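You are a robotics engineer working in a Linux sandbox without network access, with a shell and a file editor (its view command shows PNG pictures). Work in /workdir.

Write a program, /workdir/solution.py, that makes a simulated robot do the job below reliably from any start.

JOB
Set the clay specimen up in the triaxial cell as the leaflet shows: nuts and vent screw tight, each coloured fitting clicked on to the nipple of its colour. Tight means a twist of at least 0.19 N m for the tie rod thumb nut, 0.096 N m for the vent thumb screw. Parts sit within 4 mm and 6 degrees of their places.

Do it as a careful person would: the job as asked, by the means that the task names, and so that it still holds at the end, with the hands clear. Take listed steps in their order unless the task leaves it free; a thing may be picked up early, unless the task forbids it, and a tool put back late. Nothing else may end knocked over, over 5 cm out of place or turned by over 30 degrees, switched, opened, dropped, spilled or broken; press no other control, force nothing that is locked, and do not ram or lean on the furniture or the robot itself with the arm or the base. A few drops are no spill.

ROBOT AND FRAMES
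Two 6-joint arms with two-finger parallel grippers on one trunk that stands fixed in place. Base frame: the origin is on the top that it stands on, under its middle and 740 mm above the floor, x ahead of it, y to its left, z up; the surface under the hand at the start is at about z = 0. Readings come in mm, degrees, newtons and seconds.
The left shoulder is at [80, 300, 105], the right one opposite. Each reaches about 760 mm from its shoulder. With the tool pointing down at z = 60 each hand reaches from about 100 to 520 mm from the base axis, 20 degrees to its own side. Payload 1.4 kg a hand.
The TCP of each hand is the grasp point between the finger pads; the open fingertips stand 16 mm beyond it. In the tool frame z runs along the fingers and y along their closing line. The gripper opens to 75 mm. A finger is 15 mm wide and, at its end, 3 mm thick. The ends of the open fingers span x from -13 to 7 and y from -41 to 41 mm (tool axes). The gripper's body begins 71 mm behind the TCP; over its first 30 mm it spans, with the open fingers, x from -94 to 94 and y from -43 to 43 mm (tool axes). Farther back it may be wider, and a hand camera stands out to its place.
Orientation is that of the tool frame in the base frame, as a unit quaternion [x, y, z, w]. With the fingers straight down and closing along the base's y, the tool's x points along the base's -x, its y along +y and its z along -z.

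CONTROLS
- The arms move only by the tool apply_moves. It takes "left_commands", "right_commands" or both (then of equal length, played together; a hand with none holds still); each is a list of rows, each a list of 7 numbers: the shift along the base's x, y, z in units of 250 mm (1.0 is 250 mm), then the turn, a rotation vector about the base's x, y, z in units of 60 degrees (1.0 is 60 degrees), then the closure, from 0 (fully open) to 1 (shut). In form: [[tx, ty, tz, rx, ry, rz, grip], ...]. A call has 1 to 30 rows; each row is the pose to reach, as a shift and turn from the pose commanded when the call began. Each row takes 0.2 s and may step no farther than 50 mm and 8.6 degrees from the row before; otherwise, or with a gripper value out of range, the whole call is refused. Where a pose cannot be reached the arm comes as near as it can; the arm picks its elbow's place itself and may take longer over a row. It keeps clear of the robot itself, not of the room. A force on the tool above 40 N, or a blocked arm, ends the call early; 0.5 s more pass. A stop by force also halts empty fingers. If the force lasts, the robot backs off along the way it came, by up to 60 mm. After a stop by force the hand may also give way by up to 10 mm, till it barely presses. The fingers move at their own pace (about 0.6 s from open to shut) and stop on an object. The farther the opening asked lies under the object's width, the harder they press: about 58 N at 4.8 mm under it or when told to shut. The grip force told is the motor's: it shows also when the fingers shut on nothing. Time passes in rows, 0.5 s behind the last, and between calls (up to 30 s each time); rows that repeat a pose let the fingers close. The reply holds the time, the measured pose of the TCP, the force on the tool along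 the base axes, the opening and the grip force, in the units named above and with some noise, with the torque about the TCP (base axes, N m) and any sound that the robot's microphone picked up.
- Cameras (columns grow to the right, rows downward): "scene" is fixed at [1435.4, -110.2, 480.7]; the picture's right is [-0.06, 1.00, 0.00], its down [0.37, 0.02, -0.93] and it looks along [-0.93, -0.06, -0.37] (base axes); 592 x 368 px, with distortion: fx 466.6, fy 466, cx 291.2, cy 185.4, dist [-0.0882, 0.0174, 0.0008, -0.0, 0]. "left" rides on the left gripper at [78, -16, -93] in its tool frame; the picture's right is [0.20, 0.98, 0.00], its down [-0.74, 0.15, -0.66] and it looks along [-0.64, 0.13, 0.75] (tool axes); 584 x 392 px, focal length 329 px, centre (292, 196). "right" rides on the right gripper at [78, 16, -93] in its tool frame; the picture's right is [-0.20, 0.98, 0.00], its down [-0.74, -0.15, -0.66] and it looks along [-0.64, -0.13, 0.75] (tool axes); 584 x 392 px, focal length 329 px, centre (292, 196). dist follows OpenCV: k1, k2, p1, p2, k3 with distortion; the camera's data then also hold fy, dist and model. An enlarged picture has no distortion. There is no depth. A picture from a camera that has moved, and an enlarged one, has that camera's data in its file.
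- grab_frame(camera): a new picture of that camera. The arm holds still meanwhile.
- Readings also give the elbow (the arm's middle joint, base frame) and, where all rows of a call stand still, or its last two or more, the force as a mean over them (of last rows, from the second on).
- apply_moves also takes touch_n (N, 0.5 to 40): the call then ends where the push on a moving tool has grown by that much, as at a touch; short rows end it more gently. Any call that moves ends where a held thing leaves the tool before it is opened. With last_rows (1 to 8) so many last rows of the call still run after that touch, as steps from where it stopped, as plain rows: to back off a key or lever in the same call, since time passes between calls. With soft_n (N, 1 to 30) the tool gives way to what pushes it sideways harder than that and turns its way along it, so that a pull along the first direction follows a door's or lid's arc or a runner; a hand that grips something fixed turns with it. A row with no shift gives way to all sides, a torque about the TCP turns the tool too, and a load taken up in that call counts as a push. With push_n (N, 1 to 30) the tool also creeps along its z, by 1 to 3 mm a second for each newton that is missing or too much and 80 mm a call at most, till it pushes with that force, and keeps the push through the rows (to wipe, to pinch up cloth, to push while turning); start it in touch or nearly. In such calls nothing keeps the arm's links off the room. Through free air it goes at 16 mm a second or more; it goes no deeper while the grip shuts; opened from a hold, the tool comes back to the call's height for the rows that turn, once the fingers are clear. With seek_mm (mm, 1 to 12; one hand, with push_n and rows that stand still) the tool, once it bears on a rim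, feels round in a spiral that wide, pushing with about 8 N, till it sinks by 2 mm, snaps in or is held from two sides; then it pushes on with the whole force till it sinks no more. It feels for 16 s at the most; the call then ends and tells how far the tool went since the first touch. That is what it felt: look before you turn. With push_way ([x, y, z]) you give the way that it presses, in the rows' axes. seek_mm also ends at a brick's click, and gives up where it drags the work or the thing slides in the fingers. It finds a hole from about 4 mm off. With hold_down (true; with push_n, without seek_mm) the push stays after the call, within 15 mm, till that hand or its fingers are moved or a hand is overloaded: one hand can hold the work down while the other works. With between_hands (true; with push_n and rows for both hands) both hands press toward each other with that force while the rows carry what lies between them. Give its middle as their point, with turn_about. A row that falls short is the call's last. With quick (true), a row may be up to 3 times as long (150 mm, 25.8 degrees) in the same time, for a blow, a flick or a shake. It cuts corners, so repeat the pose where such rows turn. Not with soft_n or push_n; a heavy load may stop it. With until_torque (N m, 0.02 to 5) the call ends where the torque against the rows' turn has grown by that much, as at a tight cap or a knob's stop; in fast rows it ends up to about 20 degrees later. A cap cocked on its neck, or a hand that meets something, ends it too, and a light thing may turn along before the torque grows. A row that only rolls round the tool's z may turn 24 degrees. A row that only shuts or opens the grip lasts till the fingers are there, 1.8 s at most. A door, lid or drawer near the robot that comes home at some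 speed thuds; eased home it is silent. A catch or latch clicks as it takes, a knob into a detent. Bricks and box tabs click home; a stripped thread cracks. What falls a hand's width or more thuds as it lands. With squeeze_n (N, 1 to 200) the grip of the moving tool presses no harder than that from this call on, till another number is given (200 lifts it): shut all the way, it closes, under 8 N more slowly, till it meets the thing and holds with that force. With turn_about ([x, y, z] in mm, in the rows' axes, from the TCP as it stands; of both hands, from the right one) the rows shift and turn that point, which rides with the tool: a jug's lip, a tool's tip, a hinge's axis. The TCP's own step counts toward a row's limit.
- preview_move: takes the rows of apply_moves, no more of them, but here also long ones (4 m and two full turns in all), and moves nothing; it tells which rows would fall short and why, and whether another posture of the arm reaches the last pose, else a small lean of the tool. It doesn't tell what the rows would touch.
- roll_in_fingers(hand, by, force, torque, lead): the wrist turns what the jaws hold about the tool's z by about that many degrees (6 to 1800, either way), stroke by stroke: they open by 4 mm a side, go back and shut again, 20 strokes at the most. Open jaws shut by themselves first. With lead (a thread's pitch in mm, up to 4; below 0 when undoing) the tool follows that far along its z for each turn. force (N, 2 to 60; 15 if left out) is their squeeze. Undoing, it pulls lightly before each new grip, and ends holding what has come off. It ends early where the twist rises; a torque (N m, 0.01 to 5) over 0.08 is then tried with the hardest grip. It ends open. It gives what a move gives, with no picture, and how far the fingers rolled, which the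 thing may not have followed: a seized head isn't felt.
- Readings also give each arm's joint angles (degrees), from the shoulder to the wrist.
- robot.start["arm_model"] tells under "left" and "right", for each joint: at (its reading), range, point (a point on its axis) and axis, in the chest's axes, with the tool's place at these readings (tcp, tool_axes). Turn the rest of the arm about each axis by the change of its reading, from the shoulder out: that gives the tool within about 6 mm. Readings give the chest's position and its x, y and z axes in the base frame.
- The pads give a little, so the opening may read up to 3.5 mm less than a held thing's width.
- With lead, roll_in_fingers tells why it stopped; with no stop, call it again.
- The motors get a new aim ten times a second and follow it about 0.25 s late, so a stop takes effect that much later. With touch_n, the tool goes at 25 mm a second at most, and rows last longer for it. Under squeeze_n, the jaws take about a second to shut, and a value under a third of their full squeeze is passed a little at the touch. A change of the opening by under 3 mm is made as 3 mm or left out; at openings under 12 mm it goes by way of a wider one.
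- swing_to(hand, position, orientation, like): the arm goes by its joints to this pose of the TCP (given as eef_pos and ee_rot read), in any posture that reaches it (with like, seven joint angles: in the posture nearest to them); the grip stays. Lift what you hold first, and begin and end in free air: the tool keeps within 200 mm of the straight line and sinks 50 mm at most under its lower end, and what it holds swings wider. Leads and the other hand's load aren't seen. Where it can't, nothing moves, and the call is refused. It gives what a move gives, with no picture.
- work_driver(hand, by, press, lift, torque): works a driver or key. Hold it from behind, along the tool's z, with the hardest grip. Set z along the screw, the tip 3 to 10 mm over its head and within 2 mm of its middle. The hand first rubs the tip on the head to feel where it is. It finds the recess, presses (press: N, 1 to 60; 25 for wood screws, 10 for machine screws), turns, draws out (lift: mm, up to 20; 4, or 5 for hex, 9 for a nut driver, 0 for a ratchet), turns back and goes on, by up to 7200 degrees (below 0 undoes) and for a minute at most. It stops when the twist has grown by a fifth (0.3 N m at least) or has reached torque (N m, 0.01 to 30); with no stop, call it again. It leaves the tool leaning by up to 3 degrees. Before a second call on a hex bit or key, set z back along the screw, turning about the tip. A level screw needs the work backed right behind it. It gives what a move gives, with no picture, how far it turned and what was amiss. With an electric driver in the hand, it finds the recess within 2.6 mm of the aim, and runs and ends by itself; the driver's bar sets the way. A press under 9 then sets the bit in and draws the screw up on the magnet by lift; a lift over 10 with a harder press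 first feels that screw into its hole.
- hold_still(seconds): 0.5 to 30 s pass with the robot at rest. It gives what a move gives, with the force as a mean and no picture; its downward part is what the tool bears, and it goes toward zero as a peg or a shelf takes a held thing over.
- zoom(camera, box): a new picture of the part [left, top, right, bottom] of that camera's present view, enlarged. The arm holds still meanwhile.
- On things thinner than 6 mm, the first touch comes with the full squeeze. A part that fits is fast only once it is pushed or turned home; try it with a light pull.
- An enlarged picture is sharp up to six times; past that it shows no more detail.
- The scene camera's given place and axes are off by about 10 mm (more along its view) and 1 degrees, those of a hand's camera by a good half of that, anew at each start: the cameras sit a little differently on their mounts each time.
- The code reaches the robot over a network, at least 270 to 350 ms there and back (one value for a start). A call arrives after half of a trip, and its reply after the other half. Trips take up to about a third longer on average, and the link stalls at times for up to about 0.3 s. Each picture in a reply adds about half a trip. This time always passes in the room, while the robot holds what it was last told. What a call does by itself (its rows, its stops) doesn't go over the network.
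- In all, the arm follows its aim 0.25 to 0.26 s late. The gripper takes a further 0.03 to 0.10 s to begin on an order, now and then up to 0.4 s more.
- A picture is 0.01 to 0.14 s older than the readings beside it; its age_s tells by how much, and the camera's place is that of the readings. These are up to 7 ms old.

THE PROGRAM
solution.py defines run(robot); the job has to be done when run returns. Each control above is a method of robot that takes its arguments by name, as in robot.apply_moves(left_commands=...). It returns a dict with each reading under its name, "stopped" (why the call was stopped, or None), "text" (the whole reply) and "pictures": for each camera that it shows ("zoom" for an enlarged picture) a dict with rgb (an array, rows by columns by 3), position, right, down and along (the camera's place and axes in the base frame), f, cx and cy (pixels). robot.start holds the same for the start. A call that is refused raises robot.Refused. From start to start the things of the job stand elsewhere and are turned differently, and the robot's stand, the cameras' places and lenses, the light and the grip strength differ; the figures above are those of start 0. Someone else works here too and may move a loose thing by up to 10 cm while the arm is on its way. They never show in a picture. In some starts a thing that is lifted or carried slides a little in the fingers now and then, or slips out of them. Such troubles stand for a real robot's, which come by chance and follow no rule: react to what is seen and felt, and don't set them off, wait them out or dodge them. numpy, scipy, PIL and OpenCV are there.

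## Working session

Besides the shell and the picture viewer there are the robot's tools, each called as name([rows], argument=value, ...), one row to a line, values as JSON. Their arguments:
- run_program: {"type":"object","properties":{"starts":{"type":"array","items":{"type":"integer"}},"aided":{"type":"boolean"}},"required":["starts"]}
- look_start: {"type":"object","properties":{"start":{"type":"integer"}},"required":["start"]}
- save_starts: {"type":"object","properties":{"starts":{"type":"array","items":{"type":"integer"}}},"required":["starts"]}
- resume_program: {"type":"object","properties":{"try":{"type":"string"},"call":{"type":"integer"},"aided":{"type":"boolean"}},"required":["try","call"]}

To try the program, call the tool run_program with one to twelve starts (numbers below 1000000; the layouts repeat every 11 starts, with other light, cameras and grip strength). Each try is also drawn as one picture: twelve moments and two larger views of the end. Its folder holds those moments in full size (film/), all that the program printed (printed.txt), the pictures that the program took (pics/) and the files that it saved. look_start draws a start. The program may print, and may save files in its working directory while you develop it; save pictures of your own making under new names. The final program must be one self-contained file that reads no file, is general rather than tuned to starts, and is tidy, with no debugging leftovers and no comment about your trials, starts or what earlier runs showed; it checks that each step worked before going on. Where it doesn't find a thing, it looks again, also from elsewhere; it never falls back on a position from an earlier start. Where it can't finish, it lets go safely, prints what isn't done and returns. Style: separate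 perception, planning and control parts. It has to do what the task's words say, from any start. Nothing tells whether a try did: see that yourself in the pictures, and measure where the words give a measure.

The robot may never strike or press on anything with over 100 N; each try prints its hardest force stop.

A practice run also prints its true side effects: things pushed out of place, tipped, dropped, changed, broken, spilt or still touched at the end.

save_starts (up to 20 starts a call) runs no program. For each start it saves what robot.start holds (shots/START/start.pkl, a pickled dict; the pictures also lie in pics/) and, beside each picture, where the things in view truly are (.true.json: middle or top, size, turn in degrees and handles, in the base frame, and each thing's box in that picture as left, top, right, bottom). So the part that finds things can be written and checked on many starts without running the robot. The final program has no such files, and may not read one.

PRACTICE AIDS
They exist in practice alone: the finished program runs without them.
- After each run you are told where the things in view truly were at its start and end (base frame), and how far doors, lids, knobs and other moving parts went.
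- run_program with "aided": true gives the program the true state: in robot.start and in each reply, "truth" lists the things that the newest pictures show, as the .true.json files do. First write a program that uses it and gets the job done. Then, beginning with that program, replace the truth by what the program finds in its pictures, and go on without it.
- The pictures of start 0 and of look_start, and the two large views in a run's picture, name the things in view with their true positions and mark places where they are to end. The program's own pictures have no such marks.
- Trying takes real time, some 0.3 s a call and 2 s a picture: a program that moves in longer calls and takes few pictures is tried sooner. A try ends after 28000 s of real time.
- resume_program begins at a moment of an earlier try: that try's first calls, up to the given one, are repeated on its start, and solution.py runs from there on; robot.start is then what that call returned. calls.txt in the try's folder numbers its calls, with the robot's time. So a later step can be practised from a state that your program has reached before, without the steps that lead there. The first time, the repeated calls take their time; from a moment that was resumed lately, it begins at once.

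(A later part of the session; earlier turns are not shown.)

run_program(starts=[374,375,376,377,378,379,380,381,382,383,384])

```text
start 374: the program ran to its end; ended at 2872 s after 1768 calls; force stops 0; side effects: none; picture: runs/068_start374/film.png
truly, at the start (base frame, mm): triaxial cell base middle [466.0, -96.0, 99.0], turned 136.0 degrees; porous disc middle [789.0, -250.0, 20.0], turned 145.0 degrees; porous disc middle [732.0, -209.0, 20.0], turned 145.0 degrees; triaxial specimen middle [587.0, -209.0, 38.0], turned 117.0 degrees; loading pad middle [675.0, -169.0, 24.0], turned 145.0 degrees; cell chamber middle [508.0, -280.0, 71.0], turned 135.0 degrees; cell head middle [676.0, -386.0, 18.0], turned 129.0 degrees; tie rod washer middle [222.0, 54.0, 19.0], turned 146.0 degrees; loading ram middle [81.0, 65.0, 53.0], turned 146.0 degrees; tie rod thumb nut middle [232.0, -38.0, 16.0], turned 146.0 degrees; tie rod thumb nut middle [182.0, -4.0, 16.0], turned 146.0 degrees; tie rod thumb nut middle [133.0, 30.0, 16.0], turned 146.0 degrees; vent thumb screw middle [121.0, 123.0, 35.0], turned 146.0 degrees; cell line coupler middle [354.0, 198.0, 17.0], turned 131.0 degrees; back line coupler middle [445.0, 121.0, 17.0], turned 154.0 degrees; pore pressure sensor middle [304.0, 159.0, 25.0], turned 124.0 degrees
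truly, at the end (base frame, mm): triaxial cell base middle [466.0, -96.0, 99.0], turned 136.0 degrees; porous disc middle [449.0, -117.0, 126.0], turned 135.0 degrees; porous disc middle [448.0, -117.0, 42.0], turned 137.0 degrees; triaxial specimen middle [448.0, -117.0, 84.0], turned 132.0 degrees; loading pad middle [448.0, -117.0, 138.0], turned 132.0 degrees; cell chamber middle [447.0, -116.0, 93.0], turned 129.0 degrees; cell head middle [447.0, -117.0, 181.0], turned 136.0 degrees; tie rod washer middle [408.0, -159.0, 178.0], turned 117.0 degrees; tie rod washer middle [431.0, -60.0, 178.0], turned 50.0 degrees; tie rod washer middle [503.0, -130.0, 178.0], turned 85.0 degrees; loading ram middle [447.0, -116.0, 191.0], turned 83.0 degrees; tie rod thumb nut middle [504.0, -130.0, 188.0], turned 117.0 degrees; tie rod thumb nut middle [407.0, -158.0, 188.0], turned 98.0 degrees; tie rod thumb nut middle [431.0, -61.0, 188.0], turned 46.0 degrees; vent thumb screw middle [470.0, -93.0, 192.0], turned 34.0 degrees; cell line coupler middle [555.0, -78.0, 44.0], turned 136.0 degrees

start 375: the program ran to its end; ended at 2374 s after 1491 calls; force stops 0; side effects: none; picture: runs/068_start375/film.png
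truly, at the start (base frame, mm): triaxial cell base middle [415.0, -95.0, 99.0], turned 145.0 degrees; porous disc middle [787.0, -209.0, 20.0], turned 143.0 degrees; porous disc middle [731.0, -167.0, 20.0], turned 143.0 degrees; triaxial specimen middle [572.0, -151.0, 38.0], turned 125.0 degrees; loading pad middle [674.0, -125.0, 24.0], turned 143.0 degrees; cell chamber middle [501.0, -281.0, 71.0], turned 145.0 degrees; cell head middle [666.0, -387.0, 18.0], turned 167.0 degrees; loading ram middle [110.0, 66.0, 53.0], turned 153.0 degrees; tie rod thumb nut middle [272.0, -17.0, 16.0], turned 153.0 degrees; tie rod thumb nut middle [219.0, 10.0, 16.0], turned 153.0 degrees; tie rod thumb nut middle [165.0, 38.0, 16.0], turned 153.0 degrees; vent thumb screw middle [142.0, 128.0, 35.0], turned 153.0 degrees; cell line coupler middle [318.0, 226.0, 17.0], turned 124.0 degrees; back line coupler middle [432.0, 111.0, 17.0], turned 152.0 degrees; pore pressure sensor middle [330.0, 132.0, 25.0], turned 168.0 degrees; leaflet middle [441.0, -508.0, 133.0], turned 126.0 degrees
truly, at the end (base frame, mm): triaxial cell base middle [414.0, -95.0, 99.0], turned 145.0 degrees; porous disc middle [399.0, -117.0, 126.0], turned 79.0 degrees; porous disc middle [401.0, -117.0, 42.0], turned 132.0 degrees; triaxial specimen middle [399.0, -118.0, 84.0], turned 91.0 degrees; loading pad middle [400.0, -117.0, 138.0], turned 133.0 degrees; cell chamber middle [399.0, -117.0, 93.0], turned 169.0 degrees; cell head middle [397.0, -117.0, 182.0], turned 145.0 degrees; tie rod washer middle [364.0, -165.0, 178.0], turned 128.0 degrees; tie rod washer middle [456.0, -123.0, 179.0], turned 116.0 degrees; tie rod washer middle [374.0, -64.0, 178.0], turned 98.0 degrees; loading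 ram middle [397.0, -118.0, 191.0], turned 99.0 degrees; tie rod thumb nut middle [456.0, -123.0, 188.0], turned 155.0 degrees; tie rod thumb nut middle [365.0, -164.0, 188.0], turned 114.0 degrees; tie rod thumb nut middle [374.0, -64.0, 188.0], turned 29.0 degrees; vent thumb screw middle [417.0, -90.0, 192.0], turned 44.0 degrees; cell line coupler middle [500.0, -64.0, 44.0], turned 88.0 degrees

start 376: the program ran to its end; ended at 2453 s after 1486 calls; force stops 0; side effects: none; picture: runs/068_start376/film.png
truly, at the start (base frame, mm): triaxial cell base middle [426.0, -92.0, 99.0], turned 124.0 degrees; porous disc middle [779.0, -273.0, 20.0], turned 120.0 degrees; porous disc middle [744.0, -212.0, 20.0], turned 120.0 degrees; triaxial specimen middle [645.0, -62.0, 38.0], turned 151.0 degrees; loading pad middle [708.0, -152.0, 24.0], turned 120.0 degrees; cell chamber middle [547.0, -238.0, 71.0], turned 146.0 degrees; cell head middle [644.0, -351.0, 18.0], turned 137.0 degrees; tie rod washer middle [285.0, 41.0, 19.0], turned 122.0 degrees; loading ram middle [128.0, 158.0, 53.0], turned 122.0 degrees; tie rod thumb nut middle [225.0, 4.0, 16.0], turned 122.0 degrees; tie rod thumb nut middle [193.0, 54.0, 16.0], turned 122.0 degrees; tie rod thumb nut middle [161.0, 105.0, 16.0], turned 122.0 degrees; vent thumb screw middle [187.0, 195.0, 35.0], turned 122.0 degrees; cell line coupler middle [343.0, 177.0, 17.0], turned 109.0 degrees; back line coupler middle [444.0, 130.0, 17.0], turned 118.0 degrees; pore pressure sensor middle [444.0, 197.0, 25.0], turned 135.0 degrees
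truly, at the end (base frame, mm): triaxial cell base middle [426.0, -92.0, 99.0], turned 124.0 degrees; porous disc middle [405.0, -108.0, 126.0], turned 100.0 degrees; porous disc middle [405.0, -108.0, 42.0], turned 94.0 degrees; triaxial specimen middle [404.0, -107.0, 84.0], turned 82.0 degrees; loading pad middle [404.0, -107.0, 138.0], turned 100.0 degrees; cell chamber middle [403.0, -108.0, 93.0], turned 125.0 degrees; cell head middle [403.0, -108.0, 181.0], turned 123.0 degrees; tie rod washer middle [355.0, -139.0, 178.0], turned 90.0 degrees; tie rod washer middle [454.0, -134.0, 178.0], turned 96.0 degrees; tie rod washer middle [400.0, -50.0, 178.0], turned 95.0 degrees; loading ram middle [402.0, -107.0, 191.0], turned 68.0 degrees; tie rod thumb nut middle [355.0, -140.0, 188.0], turned 89.0 degrees; tie rod thumb nut middle [400.0, -50.0, 188.0], turned 53.0 degrees; tie rod thumb nut middle [455.0, -134.0, 188.0], turned 61.0 degrees; vent thumb screw middle [430.0, -89.0, 192.0], turned 48.0 degrees; cell line coupler middle [517.0, -95.0, 44.0], turned 97.0 degrees

start 377: the program ran to its end; ended at 2213 s after 1345 calls; force stops 0; side effects: none; picture: runs/068_start377/film.png
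truly, at the start (base frame, mm): triaxial cell base middle [413.0, -122.0, 99.0], turned 147.0 degrees; porous disc middle [773.0, -315.0, 20.0], turned 117.0 degrees; porous disc middle [741.0, -253.0, 20.0], turned 117.0 degrees; triaxial specimen middle [631.0, -25.0, 38.0], turned 157.0 degrees; loading pad middle [710.0, -190.0, 24.0], turned 117.0 degrees; cell chamber middle [556.0, -274.0, 71.0], turned 143.0 degrees; cell head middle [644.0, -413.0, 18.0], turned 136.0 degrees; tie rod washer middle [306.0, 62.0, 19.0], turned 145.0 degrees; loading ram middle [117.0, 111.0, 53.0], turned 145.0 degrees; tie rod thumb nut middle [265.0, 5.0, 16.0], turned 145.0 degrees; tie rod thumb nut middle [216.0, 40.0, 16.0], turned 145.0 degrees; tie rod thumb nut middle [167.0, 75.0, 16.0], turned 145.0 degrees; vent thumb screw middle [158.0, 168.0, 35.0], turned 145.0 degrees; cell line coupler middle [350.0, 212.0, 17.0], turned 169.0 degrees; back line coupler middle [455.0, 73.0, 17.0], turned 161.0 degrees; pore pressure sensor middle [423.0, 163.0, 25.0], turned 158.0 degrees
truly, at the end (base frame, mm): triaxial cell base middle [413.0, -122.0, 99.0], turned 147.0 degrees; porous disc middle [399.0, -147.0, 126.0], turned 104.0 degrees; porous disc middle [399.0, -144.0, 42.0], turned 96.0 degrees; triaxial specimen middle [399.0, -146.0, 84.0], turned 153.0 degrees; loading pad middle [400.0, -145.0, 138.0], turned 125.0 degrees; cell chamber middle [398.0, -145.0, 93.0], turned 164.0 degrees; cell head middle [397.0, -145.0, 181.0], turned 147.0 degrees; tie rod washer middle [456.0, -149.0, 178.0], turned 91.0 degrees; tie rod washer middle [372.0, -93.0, 178.0], turned 103.0 degrees; loading ram middle [397.0, -145.0, 191.0], turned 82.0 degrees; tie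 rod thumb nut middle [456.0, -148.0, 188.0], turned 105.0 degrees; tie rod thumb nut middle [366.0, -193.0, 188.0], turned 85.0 degrees; tie rod thumb nut middle [372.0, -93.0, 188.0], turned 39.0 degrees; vent thumb screw middle [416.0, -118.0, 192.0], turned 43.0 degrees; cell line coupler middle [498.0, -88.0, 44.0], turned 146.0 degrees; back line coupler middle [454.0, -60.0, 44.0], turned 150.0 degrees

start 378: the program ran to its end; ended at 2336 s after 1389 calls; force stops 0; side effects: none; picture: runs/068_start378/film.png
truly, at the start (base frame, mm): triaxial cell base middle [431.0, -95.0, 99.0], turned 152.0 degrees; porous disc middle [746.0, -243.0, 20.0], turned 140.0 degrees; porous disc middle [692.0, -198.0, 20.0], turned 140.0 degrees; triaxial specimen middle [602.0, -16.0, 38.0], turned 128.0 degrees; loading pad middle [639.0, -153.0, 24.0], turned 140.0 degrees; cell chamber middle [578.0, -234.0, 71.0], turned 144.0 degrees; cell head middle [640.0, -374.0, 18.0], turned 136.0 degrees; tie rod washer middle [296.0, 60.0, 19.0], turned 162.0 degrees; tie rod washer middle [239.0, 78.0, 19.0], turned 162.0 degrees; loading ram middle [101.0, 49.0, 53.0], turned 162.0 degrees; tie rod thumb nut middle [274.0, -7.0, 16.0], turned 162.0 degrees; tie rod thumb nut middle [217.0, 11.0, 16.0], turned 162.0 degrees; tie rod thumb nut middle [160.0, 30.0, 16.0], turned 162.0 degrees; vent thumb screw middle [123.0, 116.0, 35.0], turned 162.0 degrees; cell line coupler middle [336.0, 165.0, 17.0], turned 133.0 degrees; back line coupler middle [461.0, 92.0, 17.0], turned 145.0 degrees
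truly, at the end (base frame, mm): triaxial cell base middle [431.0, -95.0, 99.0], turned 152.0 degrees; porous disc middle [419.0, -120.0, 126.0], turned 125.0 degrees; porous disc middle [417.0, -120.0, 42.0], turned 124.0 degrees; triaxial specimen middle [420.0, -119.0, 84.0], turned 63.0 degrees; loading pad middle [421.0, -120.0, 138.0], turned 128.0 degrees; cell chamber middle [417.0, -120.0, 93.0], turned 153.0 degrees; cell head middle [418.0, -120.0, 181.0], turned 151.0 degrees; tie rod washer middle [476.0, -118.0, 179.0], turned 120.0 degrees; tie rod washer middle [387.0, -70.0, 178.0], turned 101.0 degrees; loading ram middle [418.0, -120.0, 191.0], turned 108.0 degrees; tie rod thumb nut middle [391.0, -171.0, 188.0], turned 123.0 degrees; tie rod thumb nut middle [476.0, -118.0, 188.0], turned 180.0 degrees; tie rod thumb nut middle [388.0, -70.0, 188.0], turned 30.0 degrees; vent thumb screw middle [434.0, -91.0, 192.0], turned 96.0 degrees; cell line coupler middle [512.0, -54.0, 44.0], turned 121.0 degrees; back line coupler middle [466.0, -30.0, 44.0], turned 138.0 degrees

start 379: the program ran to its end; ended at 2520 s after 1528 calls; force stops 0; side effects: none; picture: runs/068_start379/film.png
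truly, at the start (base frame, mm): triaxial cell base middle [421.0, -128.0, 99.0], turned 131.0 degrees; porous disc middle [762.0, -256.0, 20.0], turned 133.0 degrees; porous disc middle [714.0, -205.0, 20.0], turned 133.0 degrees; triaxial specimen middle [589.0, 15.0, 38.0], turned 127.0 degrees; loading pad middle [667.0, -154.0, 24.0], turned 133.0 degrees; cell chamber middle [569.0, -240.0, 71.0], turned 134.0 degrees; cell head middle [663.0, -366.0, 18.0], turned 135.0 degrees; tie rod washer middle [317.0, 29.0, 19.0], turned 144.0 degrees; tie rod washer middle [268.0, 65.0, 19.0], turned 144.0 degrees; tie rod washer middle [220.0, 100.0, 19.0], turned 144.0 degrees; loading ram middle [128.0, 81.0, 53.0], turned 144.0 degrees; tie rod thumb nut middle [275.0, -27.0, 16.0], turned 144.0 degrees; tie rod thumb nut middle [227.0, 8.0, 16.0], turned 144.0 degrees; tie rod thumb nut middle [178.0, 44.0, 16.0], turned 144.0 degrees; vent thumb screw middle [170.0, 137.0, 35.0], turned 144.0 degrees; cell line coupler middle [444.0, 171.0, 17.0], turned 120.0 degrees
truly, at the end (base frame, mm): triaxial cell base middle [420.0, -128.0, 99.0], turned 131.0 degrees; porous disc middle [401.0, -146.0, 126.0], turned 130.0 degrees; porous disc middle [400.0, -147.0, 42.0], turned 127.0 degrees; triaxial specimen middle [401.0, -146.0, 84.0], turned 96.0 degrees; loading pad middle [401.0, -147.0, 138.0], turned 103.0 degrees; cell chamber middle [399.0, -146.0, 93.0], turned 125.0 degrees; cell head middle [399.0, -146.0, 181.0], turned 131.0 degrees; tie rod washer middle [454.0, -165.0, 178.0], turned 99.0 degrees; tie rod washer middle [355.0, -184.0, 178.0], turned 108.0 degrees; tie rod washer middle [389.0, -88.0, 178.0], turned 104.0 degrees; loading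 ram middle [399.0, -146.0, 191.0], turned 90.0 degrees; tie rod thumb nut middle [454.0, -165.0, 188.0], turned -175.0 degrees; tie rod thumb nut middle [356.0, -184.0, 188.0], turned 90.0 degrees; tie rod thumb nut middle [389.0, -89.0, 188.0], turned 38.0 degrees; vent thumb screw middle [424.0, -125.0, 192.0], turned 35.0 degrees; cell line coupler middle [511.0, -119.0, 44.0], turned 97.0 degrees

start 380: the program ran to its end; ended at 2337 s after 1413 calls; force stops 0; side effects: none; picture: runs/068_start380/film.png
truly, at the start (base frame, mm): triaxial cell base middle [417.0, -126.0, 99.0], turned 128.0 degrees; porous disc middle [762.0, -222.0, 20.0], turned 134.0 degrees; porous disc middle [713.0, -172.0, 20.0], turned 134.0 degrees; triaxial specimen middle [569.0, -25.0, 38.0], turned 160.0 degrees; loading pad middle [664.0, -122.0, 24.0], turned 134.0 degrees; cell chamber middle [469.0, -301.0, 71.0], turned 129.0 degrees; cell head middle [667.0, -357.0, 18.0], turned 128.0 degrees; tie rod washer middle [275.0, -2.0, 19.0], turned 143.0 degrees; tie rod washer middle [227.0, 34.0, 19.0], turned 143.0 degrees; tie rod washer middle [179.0, 70.0, 19.0], turned 143.0 degrees; loading ram middle [87.0, 52.0, 53.0], turned 143.0 degrees; tie rod thumb nut middle [233.0, -58.0, 16.0], turned 143.0 degrees; tie rod thumb nut middle [185.0, -22.0, 16.0], turned 143.0 degrees; tie rod thumb nut middle [137.0, 14.0, 16.0], turned 143.0 degrees; vent thumb screw middle [129.0, 108.0, 35.0], turned 143.0 degrees; cell line coupler middle [273.0, 183.0, 17.0], turned 134.0 degrees
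truly, at the end (base frame, mm): triaxial cell base middle [417.0, -126.0, 99.0], turned 128.0 degrees; porous disc middle [397.0, -143.0, 126.0], turned 106.0 degrees; porous disc middle [396.0, -143.0, 42.0], turned 100.0 degrees; triaxial specimen middle [397.0, -143.0, 84.0], turned 143.0 degrees; loading pad middle [398.0, -144.0, 138.0], turned 62.0 degrees; cell chamber middle [395.0, -143.0, 93.0], turned 133.0 degrees; cell head middle [395.0, -143.0, 181.0], turned 128.0 degrees; tie rod washer middle [349.0, -178.0, 178.0], turned 112.0 degrees; tie rod washer middle [449.0, -165.0, 178.0], turned 97.0 degrees; tie rod washer middle [387.0, -85.0, 178.0], turned 102.0 degrees; loading ram middle [395.0, -144.0, 191.0], turned 78.0 degrees; tie rod thumb nut middle [350.0, -178.0, 188.0], turned 98.0 degrees; tie rod thumb nut middle [449.0, -165.0, 188.0], turned 81.0 degrees; tie rod thumb nut middle [388.0, -85.0, 188.0], turned 36.0 degrees; vent thumb screw middle [421.0, -123.0, 192.0], turned 36.0 degrees; cell line coupler middle [508.0, -122.0, 44.0], turned 92.0 degrees

start 381: the program ran to its end; ended at 2253 s after 1314 calls; force stops 0; side effects: none; picture: runs/068_start381/film.png
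truly, at the start (base frame, mm): triaxial cell base middle [396.0, -94.0, 99.0], turned 130.0 degrees; porous disc middle [800.0, -287.0, 20.0], turned 144.0 degrees; porous disc middle [743.0, -246.0, 20.0], turned 144.0 degrees; triaxial specimen middle [616.0, -8.0, 38.0], turned 105.0 degrees; loading pad middle [687.0, -205.0, 24.0], turned 144.0 degrees; cell chamber middle [530.0, -196.0, 71.0], turned 130.0 degrees; cell head middle [659.0, -379.0, 18.0], turned 158.0 degrees; loading ram middle [116.0, 144.0, 53.0], turned 143.0 degrees; tie rod thumb nut middle [261.0, 35.0, 16.0], turned 143.0 degrees; tie rod thumb nut middle [213.0, 71.0, 16.0], turned 143.0 degrees; tie rod thumb nut middle [165.0, 107.0, 16.0], turned 143.0 degrees; vent thumb screw middle [158.0, 200.0, 35.0], turned 143.0 degrees; cell line coupler middle [378.0, 212.0, 17.0], turned 168.0 degrees; back line coupler middle [458.0, 135.0, 17.0], turned 129.0 degrees; pore pressure sensor middle [414.0, 156.0, 25.0], turned 102.0 degrees; leaflet middle [440.0, -541.0, 133.0], turned 137.0 degrees
truly, at the end (base frame, mm): triaxial cell base middle [396.0, -94.0, 99.0], turned 130.0 degrees; porous disc middle [376.0, -112.0, 126.0], turned 128.0 degrees; porous disc middle [376.0, -112.0, 42.0], turned 129.0 degrees; triaxial specimen middle [376.0, -112.0, 84.0], turned 78.0 degrees; loading pad middle [377.0, -112.0, 138.0], turned 148.0 degrees; cell chamber middle [375.0, -112.0, 93.0], turned 100.0 degrees; cell head middle [375.0, -112.0, 181.0], turned 130.0 degrees; tie rod washer middle [429.0, -132.0, 178.0], turned 107.0 degrees; tie rod washer middle [330.0, -149.0, 178.0], turned 97.0 degrees; tie rod washer middle [365.0, -55.0, 178.0], turned 109.0 degrees; loading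 ram middle [375.0, -112.0, 191.0], turned 89.0 degrees; tie rod thumb nut middle [430.0, -132.0, 188.0], turned 96.0 degrees; tie rod thumb nut middle [331.0, -149.0, 188.0], turned 95.0 degrees; tie rod thumb nut middle [365.0, -55.0, 188.0], turned 50.0 degrees; vent thumb screw middle [400.0, -91.0, 192.0], turned 41.0 degrees; cell line coupler middle [487.0, -87.0, 44.0], turned 145.0 degrees

start 382: the program ran to its end; ended at 2437 s after 1522 calls; force stops 0; side effects: none; picture: runs/068_start382/film.png
truly, at the start (base frame, mm): triaxial cell base middle [474.0, -62.0, 99.0], turned 146.0 degrees; porous disc middle [753.0, -283.0, 20.0], turned 108.0 degrees; porous disc middle [732.0, -216.0, 20.0], turned 108.0 degrees; triaxial specimen middle [621.0, -118.0, 38.0], turned 127.0 degrees; loading pad middle [710.0, -150.0, 24.0], turned 108.0 degrees; cell chamber middle [551.0, -231.0, 71.0], turned 127.0 degrees; cell head middle [614.0, -384.0, 18.0], turned 127.0 degrees; tie rod washer middle [277.0, 39.0, 19.0], turned 121.0 degrees; loading ram middle [124.0, 159.0, 53.0], turned 121.0 degrees; tie rod thumb nut middle [217.0, 3.0, 16.0], turned 121.0 degrees; tie rod thumb nut middle [186.0, 54.0, 16.0], turned 121.0 degrees; tie rod thumb nut middle [155.0, 106.0, 16.0], turned 121.0 degrees; vent thumb screw middle [184.0, 195.0, 35.0], turned 121.0 degrees; cell line coupler middle [431.0, 169.0, 17.0], turned 155.0 degrees; back line coupler middle [408.0, 122.0, 17.0], turned 147.0 degrees; pore pressure sensor middle [345.0, 168.0, 25.0], turned 110.0 degrees
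truly, at the end (base frame, mm): triaxial cell base middle [473.0, -62.0, 99.0], turned 146.0 degrees; porous disc middle [459.0, -86.0, 126.0], turned 92.0 degrees; porous disc middle [459.0, -85.0, 42.0], turned 86.0 degrees; triaxial specimen middle [456.0, -85.0, 84.0], turned 81.0 degrees; loading pad middle [458.0, -87.0, 138.0], turned 119.0 degrees; cell chamber middle [457.0, -85.0, 93.0], turned 128.0 degrees; cell head middle [458.0, -86.0, 181.0], turned 146.0 degrees; tie rod washer middle [432.0, -33.0, 178.0], turned 104.0 degrees; tie rod washer middle [516.0, -89.0, 178.0], turned 93.0 degrees; tie rod washer middle [426.0, -133.0, 178.0], turned 84.0 degrees; loading ram middle [457.0, -86.0, 191.0], turned 66.0 degrees; tie rod thumb nut middle [516.0, -89.0, 188.0], turned 74.0 degrees; tie rod thumb nut middle [432.0, -33.0, 188.0], turned 48.0 degrees; tie rod thumb nut middle [426.0, -133.0, 188.0], turned 53.0 degrees; vent thumb screw middle [476.0, -58.0, 192.0], turned 42.0 degrees; cell line coupler middle [558.0, -29.0, 44.0], turned 150.0 degrees

start 383: the program ran to its end; ended at 2215 s after 1357 calls; force stops 0; side effects: none; picture: runs/068_start383/film.png
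truly, at the start (base frame, mm): triaxial cell base middle [413.0, -98.0, 99.0], turned 143.0 degrees; porous disc middle [802.0, -278.0, 20.0], turned 129.0 degrees; porous disc middle [758.0, -223.0, 20.0], turned 129.0 degrees; triaxial specimen middle [641.0, -69.0, 38.0], turned 147.0 degrees; loading pad middle [714.0, -169.0, 24.0], turned 129.0 degrees; cell chamber middle [509.0, -277.0, 71.0], turned 97.0 degrees; cell head middle [656.0, -381.0, 18.0], turned 139.0 degrees; tie rod washer middle [286.0, 21.0, 19.0], turned 116.0 degrees; tie rod washer middle [259.0, 74.0, 19.0], turned 116.0 degrees; loading ram middle [142.0, 152.0, 53.0], turned 116.0 degrees; tie rod thumb nut middle [224.0, -11.0, 16.0], turned 116.0 degrees; tie rod thumb nut middle [197.0, 43.0, 16.0], turned 116.0 degrees; tie rod thumb nut middle [170.0, 97.0, 16.0], turned 116.0 degrees; vent thumb screw middle [205.0, 183.0, 35.0], turned 116.0 degrees; cell line coupler middle [342.0, 178.0, 17.0], turned 156.0 degrees; back line coupler middle [411.0, 121.0, 17.0], turned 103.0 degrees
truly, at the end (base frame, mm): triaxial cell base middle [413.0, -98.0, 99.0], turned 143.0 degrees; porous disc middle [398.0, -120.0, 126.0], turned 140.0 degrees; porous disc middle [397.0, -121.0, 42.0], turned 141.0 degrees; triaxial specimen middle [397.0, -121.0, 84.0], turned 111.0 degrees; loading pad middle [400.0, -121.0, 138.0], turned 135.0 degrees; cell chamber middle [396.0, -121.0, 93.0], turned 106.0 degrees; cell head middle [396.0, -121.0, 182.0], turned 144.0 degrees; tie rod washer middle [362.0, -168.0, 178.0], turned 90.0 degrees; tie rod washer middle [373.0, -67.0, 178.0], turned 86.0 degrees; tie rod washer middle [454.0, -128.0, 179.0], turned 74.0 degrees; loading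 ram middle [396.0, -121.0, 191.0], turned 68.0 degrees; tie rod thumb nut middle [362.0, -167.0, 188.0], turned 77.0 degrees; tie rod thumb nut middle [454.0, -127.0, 188.0], turned 130.0 degrees; tie rod thumb nut middle [373.0, -67.0, 188.0], turned 42.0 degrees; vent thumb screw middle [416.0, -94.0, 192.0], turned 54.0 degrees; cell line coupler middle [499.0, -69.0, 44.0], turned 144.0 degrees

start 384: the program ran to its end; ended at 1269 s after 959 calls; force stops 0; side effects: none; picture: runs/068_start384/film.png
truly, at the start (base frame, mm): triaxial cell base middle [409.0, -94.0, 99.0], turned 145.0 degrees; porous disc middle [815.0, -264.0, 20.0], turned 128.0 degrees; porous disc middle [772.0, -209.0, 20.0], turned 128.0 degrees; triaxial specimen middle [648.0, -73.0, 38.0], turned 166.0 degrees; loading pad middle [729.0, -154.0, 24.0], turned 128.0 degrees; cell chamber middle [545.0, -268.0, 71.0], turned 119.0 degrees; cell head middle [668.0, -375.0, 18.0], turned 141.0 degrees; loading ram middle [123.0, 129.0, 53.0], turned 121.0 degrees; tie rod thumb nut middle [217.0, -26.0, 16.0], turned 121.0 degrees; tie rod thumb nut middle [186.0, 25.0, 16.0], turned 121.0 degrees; tie rod thumb nut middle [155.0, 76.0, 16.0], turned 121.0 degrees; vent thumb screw middle [183.0, 166.0, 35.0], turned 121.0 degrees; cell line coupler middle [400.0, 222.0, 17.0], turned 120.0 degrees; back line coupler middle [493.0, 89.0, 17.0], turned 119.0 degrees; pore pressure sensor middle [453.0, 174.0, 25.0], turned 161.0 degrees; leaflet middle [466.0, -519.0, 133.0], turned 124.0 degrees
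truly, at the end (base frame, mm): triaxial cell base middle [409.0, -94.0, 99.0], turned 145.0 degrees; porous disc middle [393.0, -117.0, 126.0], turned 160.0 degrees; porous disc middle [393.0, -117.0, 42.0], turned 159.0 degrees; triaxial specimen middle [393.0, -117.0, 84.0], turned 124.0 degrees; loading pad middle [394.0, -118.0, 138.0], turned 164.0 degrees; cell chamber middle [392.0, -117.0, 93.0], turned 139.0 degrees; cell head middle [692.0, -423.0, 18.0], turned 142.0 degrees; loading ram middle [123.0, 129.0, 53.0], turned 120.0 degrees; tie rod thumb nut middle [217.0, -27.0, 16.0], turned 121.0 degrees; tie rod thumb nut middle [186.0, 25.0, 16.0], turned 121.0 degrees; tie rod thumb nut middle [155.0, 76.0, 16.0], turned 121.0 degrees; vent thumb screw middle [183.0, 165.0, 35.0], turned 121.0 degrees; cell line coupler middle [494.0, -64.0, 44.0], turned 88.0 degrees; back line coupler middle [452.0, -34.0, 44.0], turned 102.0 degrees; pore pressure sensor middle [409.0, -3.0, 52.0], turned 137.0 degrees; leaflet middle [466.0, -519.0, 133.0], turned 124.0 degrees
Stopped: the head could not be gripped. Not done: the head, washer 1, washer 2, washer 3, starting nut 1, running nut 1 down, starting nut 2, running nut 2 down, starting nut 3, running nut 3 down, tightening the nuts, starting the vent screw, running the vent screw down, tightening the vent screw, the ram
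```

```bash
cd /workdir; for s in 374 375 376 377 378 379 380 381 382 383 384; do echo "== $s"; grep -E '!!!|## end|Traceback|left the tool|thud|crack' logs/068_start$s/log.txt | cut -c1-200; done
```

```text
== 374
  call223 t360 stopped in row 6 (right hand): the held thing left the tool
  !!! the specimen slipped out of the fingers park_specimen>park>fetch>pick>line>follow>play>pause>feel_load 
  call383 t604 stopped in row 7 (right hand): the held thing left the tool
  !!! the specimen slipped out of the fingers pile>install>put_on_pile>stack>go>travel>follow>play>pause>feel_load 
  !!! the washer could not be gripped set_washer>install>put_washer>start_on>bring>fetch 
## end t2872 c1768 real3402 cpu276
== 375
  !!! the disc is not on its seat pile_disc>pile>install 
## end t2374 c1491 real2742 cpu201
== 376
  !!! the blue has slid far in the fingers connect>check_hold 
  !!! the vent screw does not stay tight tighten_vent>tighten_all 
## end t2453 c1486 real2973 cpu198
== 377
## end t2212 c1345 real2607 cpu170
== 378
## end t2336 c1389 real2827 cpu198
== 379
  call889 t1361 stopped in row 6 (right hand): the held thing left the tool
  !!! the nut slipped out of the fingers start_nut>install>put_screw>start_on>go>travel>follow>play>pause>feel_load 
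  call973 t1487 heard: thud
  !!! the nut is not on its seat start_nut>install 
## end t2520 c1528 real2905 cpu244
== 380
## end t2337 c1413 real2776 cpu196
== 381
## end t2253 c1314 real2602 cpu176
== 382
  call377 t563 stopped in row 7 (right hand): the held thing left the tool
  !!! the specimen slipped out of the fingers pile>install>put_on_pile>stack>go>travel>follow>play>pause>feel_load 
  call599 t856 stopped in row 11 (right hand): the held thing left the tool
  !!! the chamber slipped out of the fingers set_chamber>install>put_chamber>go>travel>follow>play>pause>feel_load 
  call701 t992 stopped in row 6 (right hand): the held thing left the tool
  !!! the head slipped out of the fingers set_head>install>put_head>start_on>go>travel>follow>play>pause>feel_load 
## end t2436 c1522 real2810 cpu207
== 383
## end t2214 c1357 real2636 cpu181
== 384
  !!! the head could not be gripped set_head>install>put_head>start_on>bring>fetch 
  !!! the head could not be gripped set_head>install>put_head>park>fetch 
  !!! the head could not be gripped set_head>install>put_head>park>fetch 
  !!! the head could not be gripped set_head>install>put_head>park>fetch 
  !!! the head could not be gripped set_head>install>put_head>park>fetch 
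  !!! the head could not be gripped set_head>install>put_head>park>fetch 
## end t1269 c959 real1337 cpu225
```

```bash
cd /workdir; awk '/## set_head/{f=1} f' logs/068_start384/log.txt | cut -c1-220 | head -70
```

```text
## set_head() try0 t913 c644 real924
  at l[349.2 300.2 297.7] miss[-1.  -1.   1.5] c645 w75.1 
  at r[ 637.9 -367.    64.8] miss[-3.7  3.1 -1.7] c648 w50.3 
  look#61 c651 False [0.25] 2s hand[0. 0. 0.][0. 0. 0.] head[0. 0. 0.]0
  close_on head az-12 t50 False
  at r[ 557.3 -325.9   93.1] miss[ 1.8 -1.1  0.1] c653 w75.1 
  search#62 c667 0.51 [0.89] 3s head[ 24.  -47.4  -0. ]1
  at l[349.8 300.7 295.1] miss[-0.3  0.7  0.1] c668 w75.1 
  at r[ 527.  -327.3  125.9] miss[ 1.5  2.2 -1.4] c670 w75.1 
  search#63 c684 0.56 [0.9] 3s head[-0.  0.  0.]1
  at l[349.7 300.7 294.9] miss[-0.4  0.7 -0.1] c685 w75.1 
  at r[ 526.8 -327.3  125.8] miss[ 0.5  2.4 -1.4] c687 w75.1 
  search#64 c701 0.54 [0.94] 3s head[-0.1 -0.  -0. ]-1
  at l[349.6 300.7 294.8] miss[-0.5  0.7 -0.2] c702 w75.1 
  !!! the head could not be gripped set_head>install>put_head>start_on>bring>fetch 
## set_head() try1 t974 c702 real990
  at r[ 527.  -327.3  126.3] miss[ 0.9  2.3 -1.2] c704 w75.1 
  search#65 c718 0.56 [0.94] 3s head[-0. -0.  0.]0
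  at l[349.6 300.6 294.9] miss[-0.5  0.6 -0.1] c719 w75.1 
  at r[ 527.  -328.2  128.4] miss[0.4 1.3 1.1] c721 w75.1 
  search#66 c735 0.55 [0.95] 3s head[ 0.1  0.  -0. ]1
  at l[349.6 300.5 295. ] miss[-0.5  0.5 -0. ] c736 w75.1 
  at r[ 526.9 -328.3  128.1] miss[0.4 1.5 0.9] c738 w75.1 
  search#67 c752 0.63 [0.91] 3s head[-0.  0. -0.]-1
  at l[349.5 300.5 295.1] miss[-0.6  0.5  0.1] c753 w75.1 
  !!! the head could not be gripped set_head>install>put_head>park>fetch 
## set_head() try2 t1034 c753 real1061
  at r[ 527.1 -328.6  127.6] miss[0.7 1.  0.2] c755 w75.1 
  search#68 c769 0.56 [0.91] 3s head[0.1 0.  0. ]1
  at l[349.5 300.5 295.1] miss[-0.6  0.5  0.1] c770 w75.1 
  at r[ 527.3 -328.6  127.9] miss[0.3 0.7 0.7] c772 w75.1 
  search#69 c786 0.56 [0.92] 3s head[-0.1 -0.1 -0. ]-1
  at l[349.5 300.5 295.1] miss[-0.6  0.5  0.1] c787 w75.1 
  at r[ 527.5 -328.5  128. ] miss[1.  0.6 0.5] c789 w75.1 
  search#70 c803 0.59 [0.91] 3s head[0.1 0.1 0. ]1
  at l[349.5 300.5 295.1] miss[-0.6  0.5  0.1] c804 w75.1 
  !!! the head could not be gripped set_head>install>put_head>park>fetch 
## set_head() try3 t1093 c804 real1129
  at r[ 527.4 -328.5  128. ] miss[0.5 0.3 0.8] c806 w75.1 
  search#71 c820 0.58 [0.91] 3s head[-0. -0.  0.]0
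  at l[349.5 300.5 295.1] miss[-0.6  0.5  0.1] c821 w75.1 
  at r[ 527.4 -328.5  128.1] miss[0.5 0.2 1. ] c823 w75.1 
  search#72 c837 0.59 [0.9] 3s head[ 0.1  0.  -0. ]0
  at l[349.5 300.5 295.1] miss[-0.6  0.5  0.1] c838 w75.1 
  at r[ 526.9 -328.5  127.2] miss[-0.   0.2  0.2] c840 w75.1 
  search#73 c854 0.59 [0.9] 3s head[ 0. -0. -0.]1
  at l[349.5 300.5 295.1] miss[-0.6  0.5  0.1] c855 w75.1 
  !!! the head could not be gripped set_head>install>put_head>park>fetch 
## set_head() try4 t1150 c855 real1200
  at r[ 525.6 -328.4  124.9] miss[-1.2  0.2 -1.9] c857 w75.1 
  search#74 c871 0.58 [0.93] 3s head[-0.1 -0.1 -0. ]-1
  at l[349.5 300.5 295.1] miss[-0.6  0.5  0.1] c872 w75.1 
  at r[ 525.8 -328.4  125.5] miss[-0.8  0.6 -1.6] c874 w75.1 
  search#75 c888 0.6 [0.91] 3s head[ 0.  0. -0.]-0
  at l[349.5 300.5 295.1] miss[-0.6  0.5  0.1] c889 w75.1 
  at r[ 526.  -328.5  126. ] miss[-0.6  0.2 -0.9] c891 w75.1 
  search#76 c905 0.58 [0.91] 3s head[ 0.  0. -0.]-0
  at l[349.5 300.5 295.1] miss[-0.6  0.5  0.1] c906 w75.1 
  !!! the head could not be gripped set_head>install>put_head>park>fetch 
## set_head() try5 t1207 c906 real1264
  at r[ 526.  -328.5  126.2] miss[-0.5  0.4 -0.8] c908 w75.1 
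  search#77 c922 0.61 [0.91] 3s head[0.1 0.  0. ]1
  at l[349.5 300.5 295.1] miss[-0.6  0.5  0.1] c923 w75.1 
  at r[ 526.1 -328.5  126.4] miss[-0.7  0.3 -0.4] c925 w75.1 
  search#78 c939 0.59 [0.92] 3s head[-0.  0. -0.]0
  at l[349.5 300.5 295.1] miss[-0.6  0.5  0.1] c940 w75.1 
  at r[ 526.  -328.5  126.6] miss[-0.8  0.4 -0.3] c942 w75.1 
  search#79 c956 0.58 [0.91] 3s head[0. 0. 0.]-1
  at l[349.5 300.5 295.1] miss[-0.6  0.5  0.1] c957 w75.1 
  !!! the head could not be gripped set_head>install>put_head>park>fetch 
```

```bash
cd /workdir; cat src/i_skills.py
```

```text
# =====================================================================================
# Control: picking, placing, fitting and screwing
# =====================================================================================
CARRYING_PACE = 22.0  # millimetres a row


class Skills:
    """What the two arms can do, by the planner's choices and checked by sight and touch."""

    def __init__(self, robot):
        self.left, self.right = Arm(robot, 'left'), Arm(robot, 'right')
        self.sight = Sight(robot)
        self.plan = Planner(self.sight.bodies, (self.left, self.right))
        self.eye = None  # the left arm, while its camera watches the cell from the side

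    def travel(self, arm, goal, margin=16, pace=36):
        """Takes an arm to a posture, round the things and the other arm."""
        for _ in range(3):
            if self.plan.surroundings(arm).gap(arm.posture, 10) < (4 if arm.load else 9):
                arm.line(raised(arm.pose, 5, 14))
        arm.forget()
        route, other = self.plan.route(arm, goal, margin), self.plan.other(arm)
        if route is None and np.abs(other.posture - self.plan.aside(other)).max() > 5:
            self.stand_aside(other)
            route = self.plan.route(arm, goal, margin)
        if route is None:
            raise Trouble(f'there is no free way for the {arm.side} arm')
        self.eye = None if arm is self.eye else self.eye
        arm.resync()
        arm.follow(route, CARRYING_PACE if arm.load else pace, hold=1)

    def go(self, arm, pose):
        arm.forget()
        self.travel(arm, arm.posture_for(pose))

    def stand_aside(self, arm):
        self.travel(arm, self.plan.aside(arm), 30, 42)

    def watch(self, point):
        """Has the left hand's camera watch a point from the side, where it can."""
        posture = None if self.eye else self.plan.side_view(self.left, point)
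        if posture is not None:
            try:
                self.left.grip(FULL_OPENING, hold=1)
                self.travel(self.left, posture, 25)
            except Trouble:
                return self.stand_aside(self.left)
            self.left.pause(1.5)
            self.sight.place_hand(self.left)
            self.eye = self.left

    def stop_watching(self):
        if self.eye:
            self.stand_aside(self.eye)

    def look(self, arm, point, half, target=None, doubt=STANDING):
        arm.pause(0.7)
        watched = self.eye and self.eye is not arm and point[2] > 150
        return self.sight.look(arm, point, half, target, doubt, self.eye if watched else None)

    def find_again(self, arm, body):
        """Looks for a body from one viewpoint after another, first nearby and then all over the table."""
        body.lost, last = True, body.pose.pos
        self.stop_watching()
        for looker, point, turn, reach in self.plan.tour(arm, last):
            with suppress(Trouble):
                if LIKELY < self.search_from(looker, body, point, turn, reach) <= FOUND:
                    self.search_from(looker, body, body.pose.pos, 25, 50)
            if not body.lost:
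                return None if looker is arm else self.stand_aside(looker)
        raise Trouble(f'the {body.name} is not to be seen anywhere')

    def search_from(self, arm, body, point, turn, reach):
        """Looks towards a point, turned by an angle, for a body within reach of it; gives the merit of the find."""
        if arm.load is None:
            arm.grip(FULL_OPENING, hold=1)
        turns = turn + np.array([0, 15, -15, 30, -30])
        posture = next(self.plan.viewpoints(arm, point * (1, 1, 0), turns, (260, 340, 420, 500)), None)
        if posture is not None:
            self.travel(arm, posture, 25)
        arm.pause(0.7)
        area = np.clip((point[:2] - reach, point[:2] + reach), *TABLE_AREA)
        return self.sight.search(arm, body, area, self.plan.arms)

    def fetch(self, arm, body, choose):
        """Picks a body up by the grip that `choose` plans, and gives the goal that was planned with it."""
        self.stop_watching()
        for attempt in range(4):
            if attempt or body.lost:
                self.find_again(arm, body)
            _, grip, goal = choose()
            if grip and self.pick(arm, grip):
                return goal
            if not grip and (body.tipped or attempt and HOLDS[body.name].lift):
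                self.make_handy(arm, body)
        raise Trouble(f'the {body.name} could not be gripped')

    def make_handy(self, arm, body):
        """Has either arm move a part that has strayed to where this one can use it."""
        places = self.plan.handy_places(arm, body)
        _, grip, place, helper = max(((*self.plan.grip(helper, body, places, True), helper) for helper in self.plan.arms),
                                     key=lambda choice: choice[0] * (2 if choice[-1] is arm else 1))
        try:
            if grip and self.pick(helper, grip):
                self.stand(helper, place)
        finally:
            if helper.load:
                self.put_back(helper)
            if helper is not arm:
                self.stand_aside(helper)

    def pick(self, arm, grip):
        taken, lift = self.close_on(arm, grip), HOLDS[grip.body.name].lift
        if taken and lift:
            arm.line(raised(arm.pose, 0, lift), 10, hold=1)
            self.check_hold(arm)
        return taken

    def close_on(self, arm, grip):
        body, hold = grip.body, HOLDS[grip.body.name]
        arm.grip(grip.opening, hold=2)
        self.go(arm, grip.tool(1))
        doubt = level_spread(body, (2.5, 2.5, 0.3), 1.5)
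        point = grip.point if body.shape.extent > 75 else body.middle
        if not self.look(arm, point, np.clip(body.shape.extent + 25, 45, 90), body, doubt):
            return False
        arm.follow(arm.postures([grip.tool(share) for share in (0.9, 0.7, 0.5, 0.3, 0.1)]), 8)
        if arm.settle(grip.tool()) < 4:
            arm.grip(0, hold.squeeze, hold=6)
            if max(hold.width - 4.5, 1.2) < arm.opening < hold.width + 2:
                body.place(grip.squared)
                arm.take(body, grip.point)
                return True
            arm.grip(grip.opening)
        arm.line(grip.tool(1))
        return False

    def check_hold(self, arm):
        """Looks how the load lies in the fingers."""
        self.sight.in_hand(arm)
        shift, turn = apart(arm.grasp.local, arm.first_grasp)
        if shift > 10 or turn > 20:
            raise BadHold(f'the {arm.load.name} has slid far in the fingers')

    def way_to(self, arm, seat):
        """A function that gives the tool's pose with the load a given way above and before its seat."""
        azimuth = self.plan.azimuth(arm, seat)
        return lambda up, back=0.0: seat.tool(arm.held, azimuth, back, up)

    @staticmethod
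    def lower(arm, tool):
        """Brings the load down from a few millimetres up till it barely touches, as a push would shift it."""
        arm.line(tool(7), 6)
        arm.settle(tool(6))
        for up in (4.5, 3, 2, 1, 0.2, -0.5):
            arm.steer(tool(up), 0.4 * (up > 1.5))
            if up < 2.5 and arm.miss(tool(up))[2] < -2.2:
                break

    @staticmethod
    def check_seated(arm, tool, within):
        """Gives how far the load stands proud of its seat. Fingertips that reach below it may land there first."""
        proud = -arm.miss(tool(0))[2]
        if proud > within + max(arm.load.pose.pos[2] - arm.pose(CORNER)[2], 0):
            raise Trouble(f'the {arm.load.name} does not go down on its seat')
        return proud

    def bear_down(self, arm, tool, force, within=4.0):
        """Presses the load on to its seat, and takes its weight off the arm."""
        arm.press(tool(max(-arm.miss(tool(0))[2] - 1.5, 0)), force)
        proud, arm.weight = self.check_seated(arm, tool, within), 0.0
        arm.press(tool(proud - 1), 0)

    @staticmethod
    def release(arm, seat, spread_by=12.0):
        """Opens the fingers from a load that is on its seat."""
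        body = arm.part_with(seat.parent)
        body.place(seat.landing(body.pose))
        arm.grip(arm.width + spread_by)
        return body

    @staticmethod
    def rise_from(arm, body):
        arm.line(raised(arm.pose, 0, body.shape.bounds[1][2] - HOLDS[body.name].low + 20), 10)

    def leave(self, arm, seat, height=0.0):
        """Lets go of a load that its guide holds this high over its seat, and lifts the hand clear."""
        body = self.release(arm, seat, 14)
        body.place(upright(seat.pose.pos + height * UP, body.pose.yaw))
        self.rise_from(arm, body)
        return body

    def stand(self, arm, seat, within=14.0):
        """Stands the load on the table, whose height is less sure far from the cell."""
        tool = self.way_to(arm, seat)
        self.go(arm, tool(24))
        self.sight.in_hand(arm)
        self.lower(arm, tool)
        self.bear_down(arm, tool, 1.5, within)
        self.rise_from(arm, self.release(arm, seat, 18))

    def put_back(self, arm):
        """Takes the load back to its holder, or else to where it came from or to a free place."""
        body, seats = arm.load, []
        if HOLDS[body.name].depth:
            with suppress(Trouble):
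                self.put_in_holder(arm)
        else:
            seats = [arm.origin] * (not isinstance(arm.origin, Bed)) + self.plan.parking(arm, body, 2)
        for seat in seats + [arm.origin] * isinstance(arm.origin, Bed):
            if arm.load:
                with suppress(Trouble):
                    self.stand(arm, seat)

    def put_in_holder(self, arm):
        home, depth = arm.load.home, HOLDS[arm.load.name].depth
        holder = Seat(home.local, home.parent, way=((0, 0), (0, depth + 24)))
        tool = self.way_to(arm, holder)
        self.go(arm, tool(depth + 17))
        self.sight.in_hand(arm)
        self.insert(arm, holder, tool, depth)
        self.descend(arm, tool, 0)
        self.bear_down(arm, tool, 1.5)
        self.leave(arm, holder)

    def stack(self, arm, seat):
        """Takes the load in between two rods, sets it down and draws the hand out again."""
        tool, rails = self.way_to(arm, seat), np.array([-60.0, 0, -60])
        self.go(arm, tool(11, 85))
        self.check_hold(arm)
        arm.settle(tool(10, 85), 1.5)
        self.insist(self.look(arm, seat.pose.pos - 45 * ahead(arm.pose), 95), 'the cell')
        for back in (85, 85, *range(80, -1, -8)):
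            arm.steer(tool(10, back), point=rails)
        self.insist(self.look(arm, seat.pose.pos + 10 * UP, 60), 'the cell')
        self.lower(arm, tool)
        proud, arm.weight = self.check_seated(arm, tool, 4.8), 0.0
        arm.steer(tool(proud - 1), 0)
        start = arm.pose
        body = self.release(arm, seat, HOLDS[arm.load.name].width + 2.5 - arm.width)
        for back, up in ((2, 3), (5, 6), (9, 9), (15, 12), (22, 15), (30, 18), (40, 18), (50, 18)):
            arm.steer(raised(start, back, up))
        arm.line(raised(start, 105, 22))
        return body

    def insert(self, arm, seat, tool, mouth, half=45, lever=(8, 8, 3)):
        """Starts the load on to or into its counterpart, which it meets `mouth` over the seat."""
        def sunk():
            miss = arm.miss(tool(mouth))
            return miss[2] > 2.2 and norm(miss[:2]) < 3.5

        for _ in range(4):
            for up in (10, 8, 8):
                arm.steer(tool(mouth + up), lever=lever)
            self.insist(self.look(arm, seat.pose.pos + (mouth + 5) * UP, half), 'the cell')
            for up in (7, 6, 5, 4, 3, 2, 1, 0, -1, -2, -3, -4.5, -6):
                arm.steer(tool(mouth + up), 0.4 * (up > 1), lever)
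                self.check_free(arm, tool(mouth + up))
                if up < -2 and sunk():
                    return
            if self.feel_for_hole(arm, tool(mouth), sunk, 0.8 if seat.keyed else 6):
                return
            arm.line(tool(mouth + 12), 6, hold=2)
            if arm.load.name in THREADS and arm.miss(tool(mouth + 12))[2] > 8:
                return  # its thread holds it
        raise Trouble(f'the {arm.load.name} does not go on')

    @staticmethod
    def check_free(arm, pose):
        if norm(arm.miss(pose)) > 15:
            raise Trouble(f'the {arm.load.name} is caught on its way down')

    @staticmethod
    def feel_for_hole(arm, pose, sunk, twist):
        """Rubs the load round in widening circles, turning it to and fro, till it sinks."""
        for radius in (0, 1.5, 2.5, 3.5, 4.5):
            arm.play([arm.pressing(pose.turned(twist * DEG * np.sin(3 * angle) * UP, pose(arm.point))
                                   .shifted(radius * heading(angle)), 2.0) for angle in np.linspace(0, 2 * np.pi, 19)])
            if sunk():
                return True
        return False

    @staticmethod
    def descend(arm, tool, to, step=6.0, lever=(8, 8, 3)):
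        """Slides the load down along what guides it."""
        arm.push, start = np.zeros(6), -arm.miss(tool(0))[2]
        for up in np.linspace(start, to, 2 + int(abs(start - to) / step))[1:]:
            arm.steer(tool(up), 0, lever)

    @staticmethod
    def click(arm, tool):
        """Presses the load home with harder and harder pushes, and tries it with a light pull."""
        arm.heard = ''
        for force in (16, 21, 26, 31, 37, 44):
            with suppress(Stopped):
                arm.press(tool(2), 10)
                light, rows = (arm.aim, arm.push), arm.paced([arm.pressing(tool(2), force)], 25)
                arm.push = light[1]
                arm.play(rows + rows[-1:] * 2 + rows[-2::-1] + [light[0]])
            heard = 'snap' in arm.heard or 'click' in arm.heard
            if heard:
                break
        risen = 0.0 if heard else np.inf
        with suppress(Stopped):
            arm.press(tool(0), 0)
            arm.press(tool(0), -3, hold=2)
            risen = -arm.miss(tool(0))[2]
            arm.press(tool(0), 0)
        if risen > (6 if heard else 1.5):
            raise Trouble(f'the {arm.load.name} fitting does not click on')

    @staticmethod
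    def swing(arm, body, tilt, start, end, step, force=0.0):
        """Aims that turn the hand about a screw's axis from one azimuth to another."""
        corner = body.pose.pos + HOLDS[body.name].low * UP
        azimuths = np.linspace(start, end, 1 + int(np.ceil(abs(end - start) / step)))[1:]
        arm.bias = np.zeros(6)
        return [arm.pressing(tool_at(corner, azimuth, tilt), force) for azimuth in azimuths]

    def straddle(self, arm, body):
        """Brings the open fingers round a screw, at the start of its widest stroke, which it gives."""
        arc = self.plan.arc(arm, body)
        if arc is None:
            raise Trouble(f'there is no room to turn the {body.name}')
        grip = Grip(body, arc[2], arc[0])
        arm.grip(HOLDS[body.name].width + 13, hold=2)
        self.go(arm, grip.tool(0.8))
        self.gauge(arm, body)
        arm.follow(arm.postures([grip.tool(share) for share in (0.7, 0.5, 0.3, 0.1)]), 8)
        arm.settle(grip.tool(), 1.2)
        return arc

    def gauge(self, arm, body):
        self.insist(self.look(arm, body.middle, 45, body, spread((0.3, 0.3, 1.5), 0)), f'the {body.name}')

    def run_down(self, arm, body, seat, leave):
        """Turns a screw down, stroke by stroke, till it is `leave` millimetres from its seat."""
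        tilt, low, high = self.straddle(arm, body)
        width, drop = HOLDS[body.name].width, THREADS[body.name].pitch * (high - low) / 360
        pinch, stalls = 2.8, 0
        while stalls < 4:
            height = body.pose.pos[2] - seat.pose.pos[2]
            strokes = min(4, int((height - leave) / drop + 0.5))
            if strokes < 1:
                return self.rise_from(arm, body)
            for done in range(0, strokes, 2):
                count = min(strokes - done, 2)
                turn, back = (self.swing(arm, body, tilt, *ends, 22) for ends in ((high, low), (low, high)))
                rows = back[-1:] + turn + turn[-1:] * 2 + back + back[-1:]
                closures = [closure_for(width - pinch)] * (len(turn) + 2) + [closure_for(width + 13)] * (len(back) + 2)
                arm.play(rows * count, closures * count, quick=True)
                body.local = body.local.shifted(-count * drop * UP)
            self.gauge(arm, body)
            if height - (body.pose.pos[2] - seat.pose.pos[2]) < 0.3 * strokes * drop:
                if height < 1.2:
                    return self.rise_from(arm, body)
                pinch, stalls = pinch + 0.6, stalls + 1
        raise Trouble(f'the {body.name} does not run down its thread')

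    def tighten(self, arm, body):
        """Turns a screw till the robot stops for the twist that it takes; tells whether it was tight from the first."""
        (tilt, low, high), thread = self.straddle(arm, body), THREADS[body.name]
        for stroke in range(12):
            arm.grip(0, thread.squeeze, hold=5)
            try:
                rows = self.swing(arm, body, tilt, high, low, 6)
                arm.play(rows + rows[-1:], until_torque=thread.tight + TWIST_TO_SPARE)
            except Stopped as stop:
                if 'torque' in str(stop):
                    return stroke == 0 and abs(wrap(bearing(ahead(arm.pose)) - high * DEG)) < 20 * DEG
                raise
            finally:
                arm.grip(HOLDS[body.name].width + 13, hold=2)
            arm.play(self.swing(arm, body, tilt, low, high, 7.5))
        raise Trouble(f'the {body.name} does not get tight')

    @staticmethod
    def insist(seen, what):
        if not seen:
            raise Trouble(f'{what} is not seen where it should be')
```

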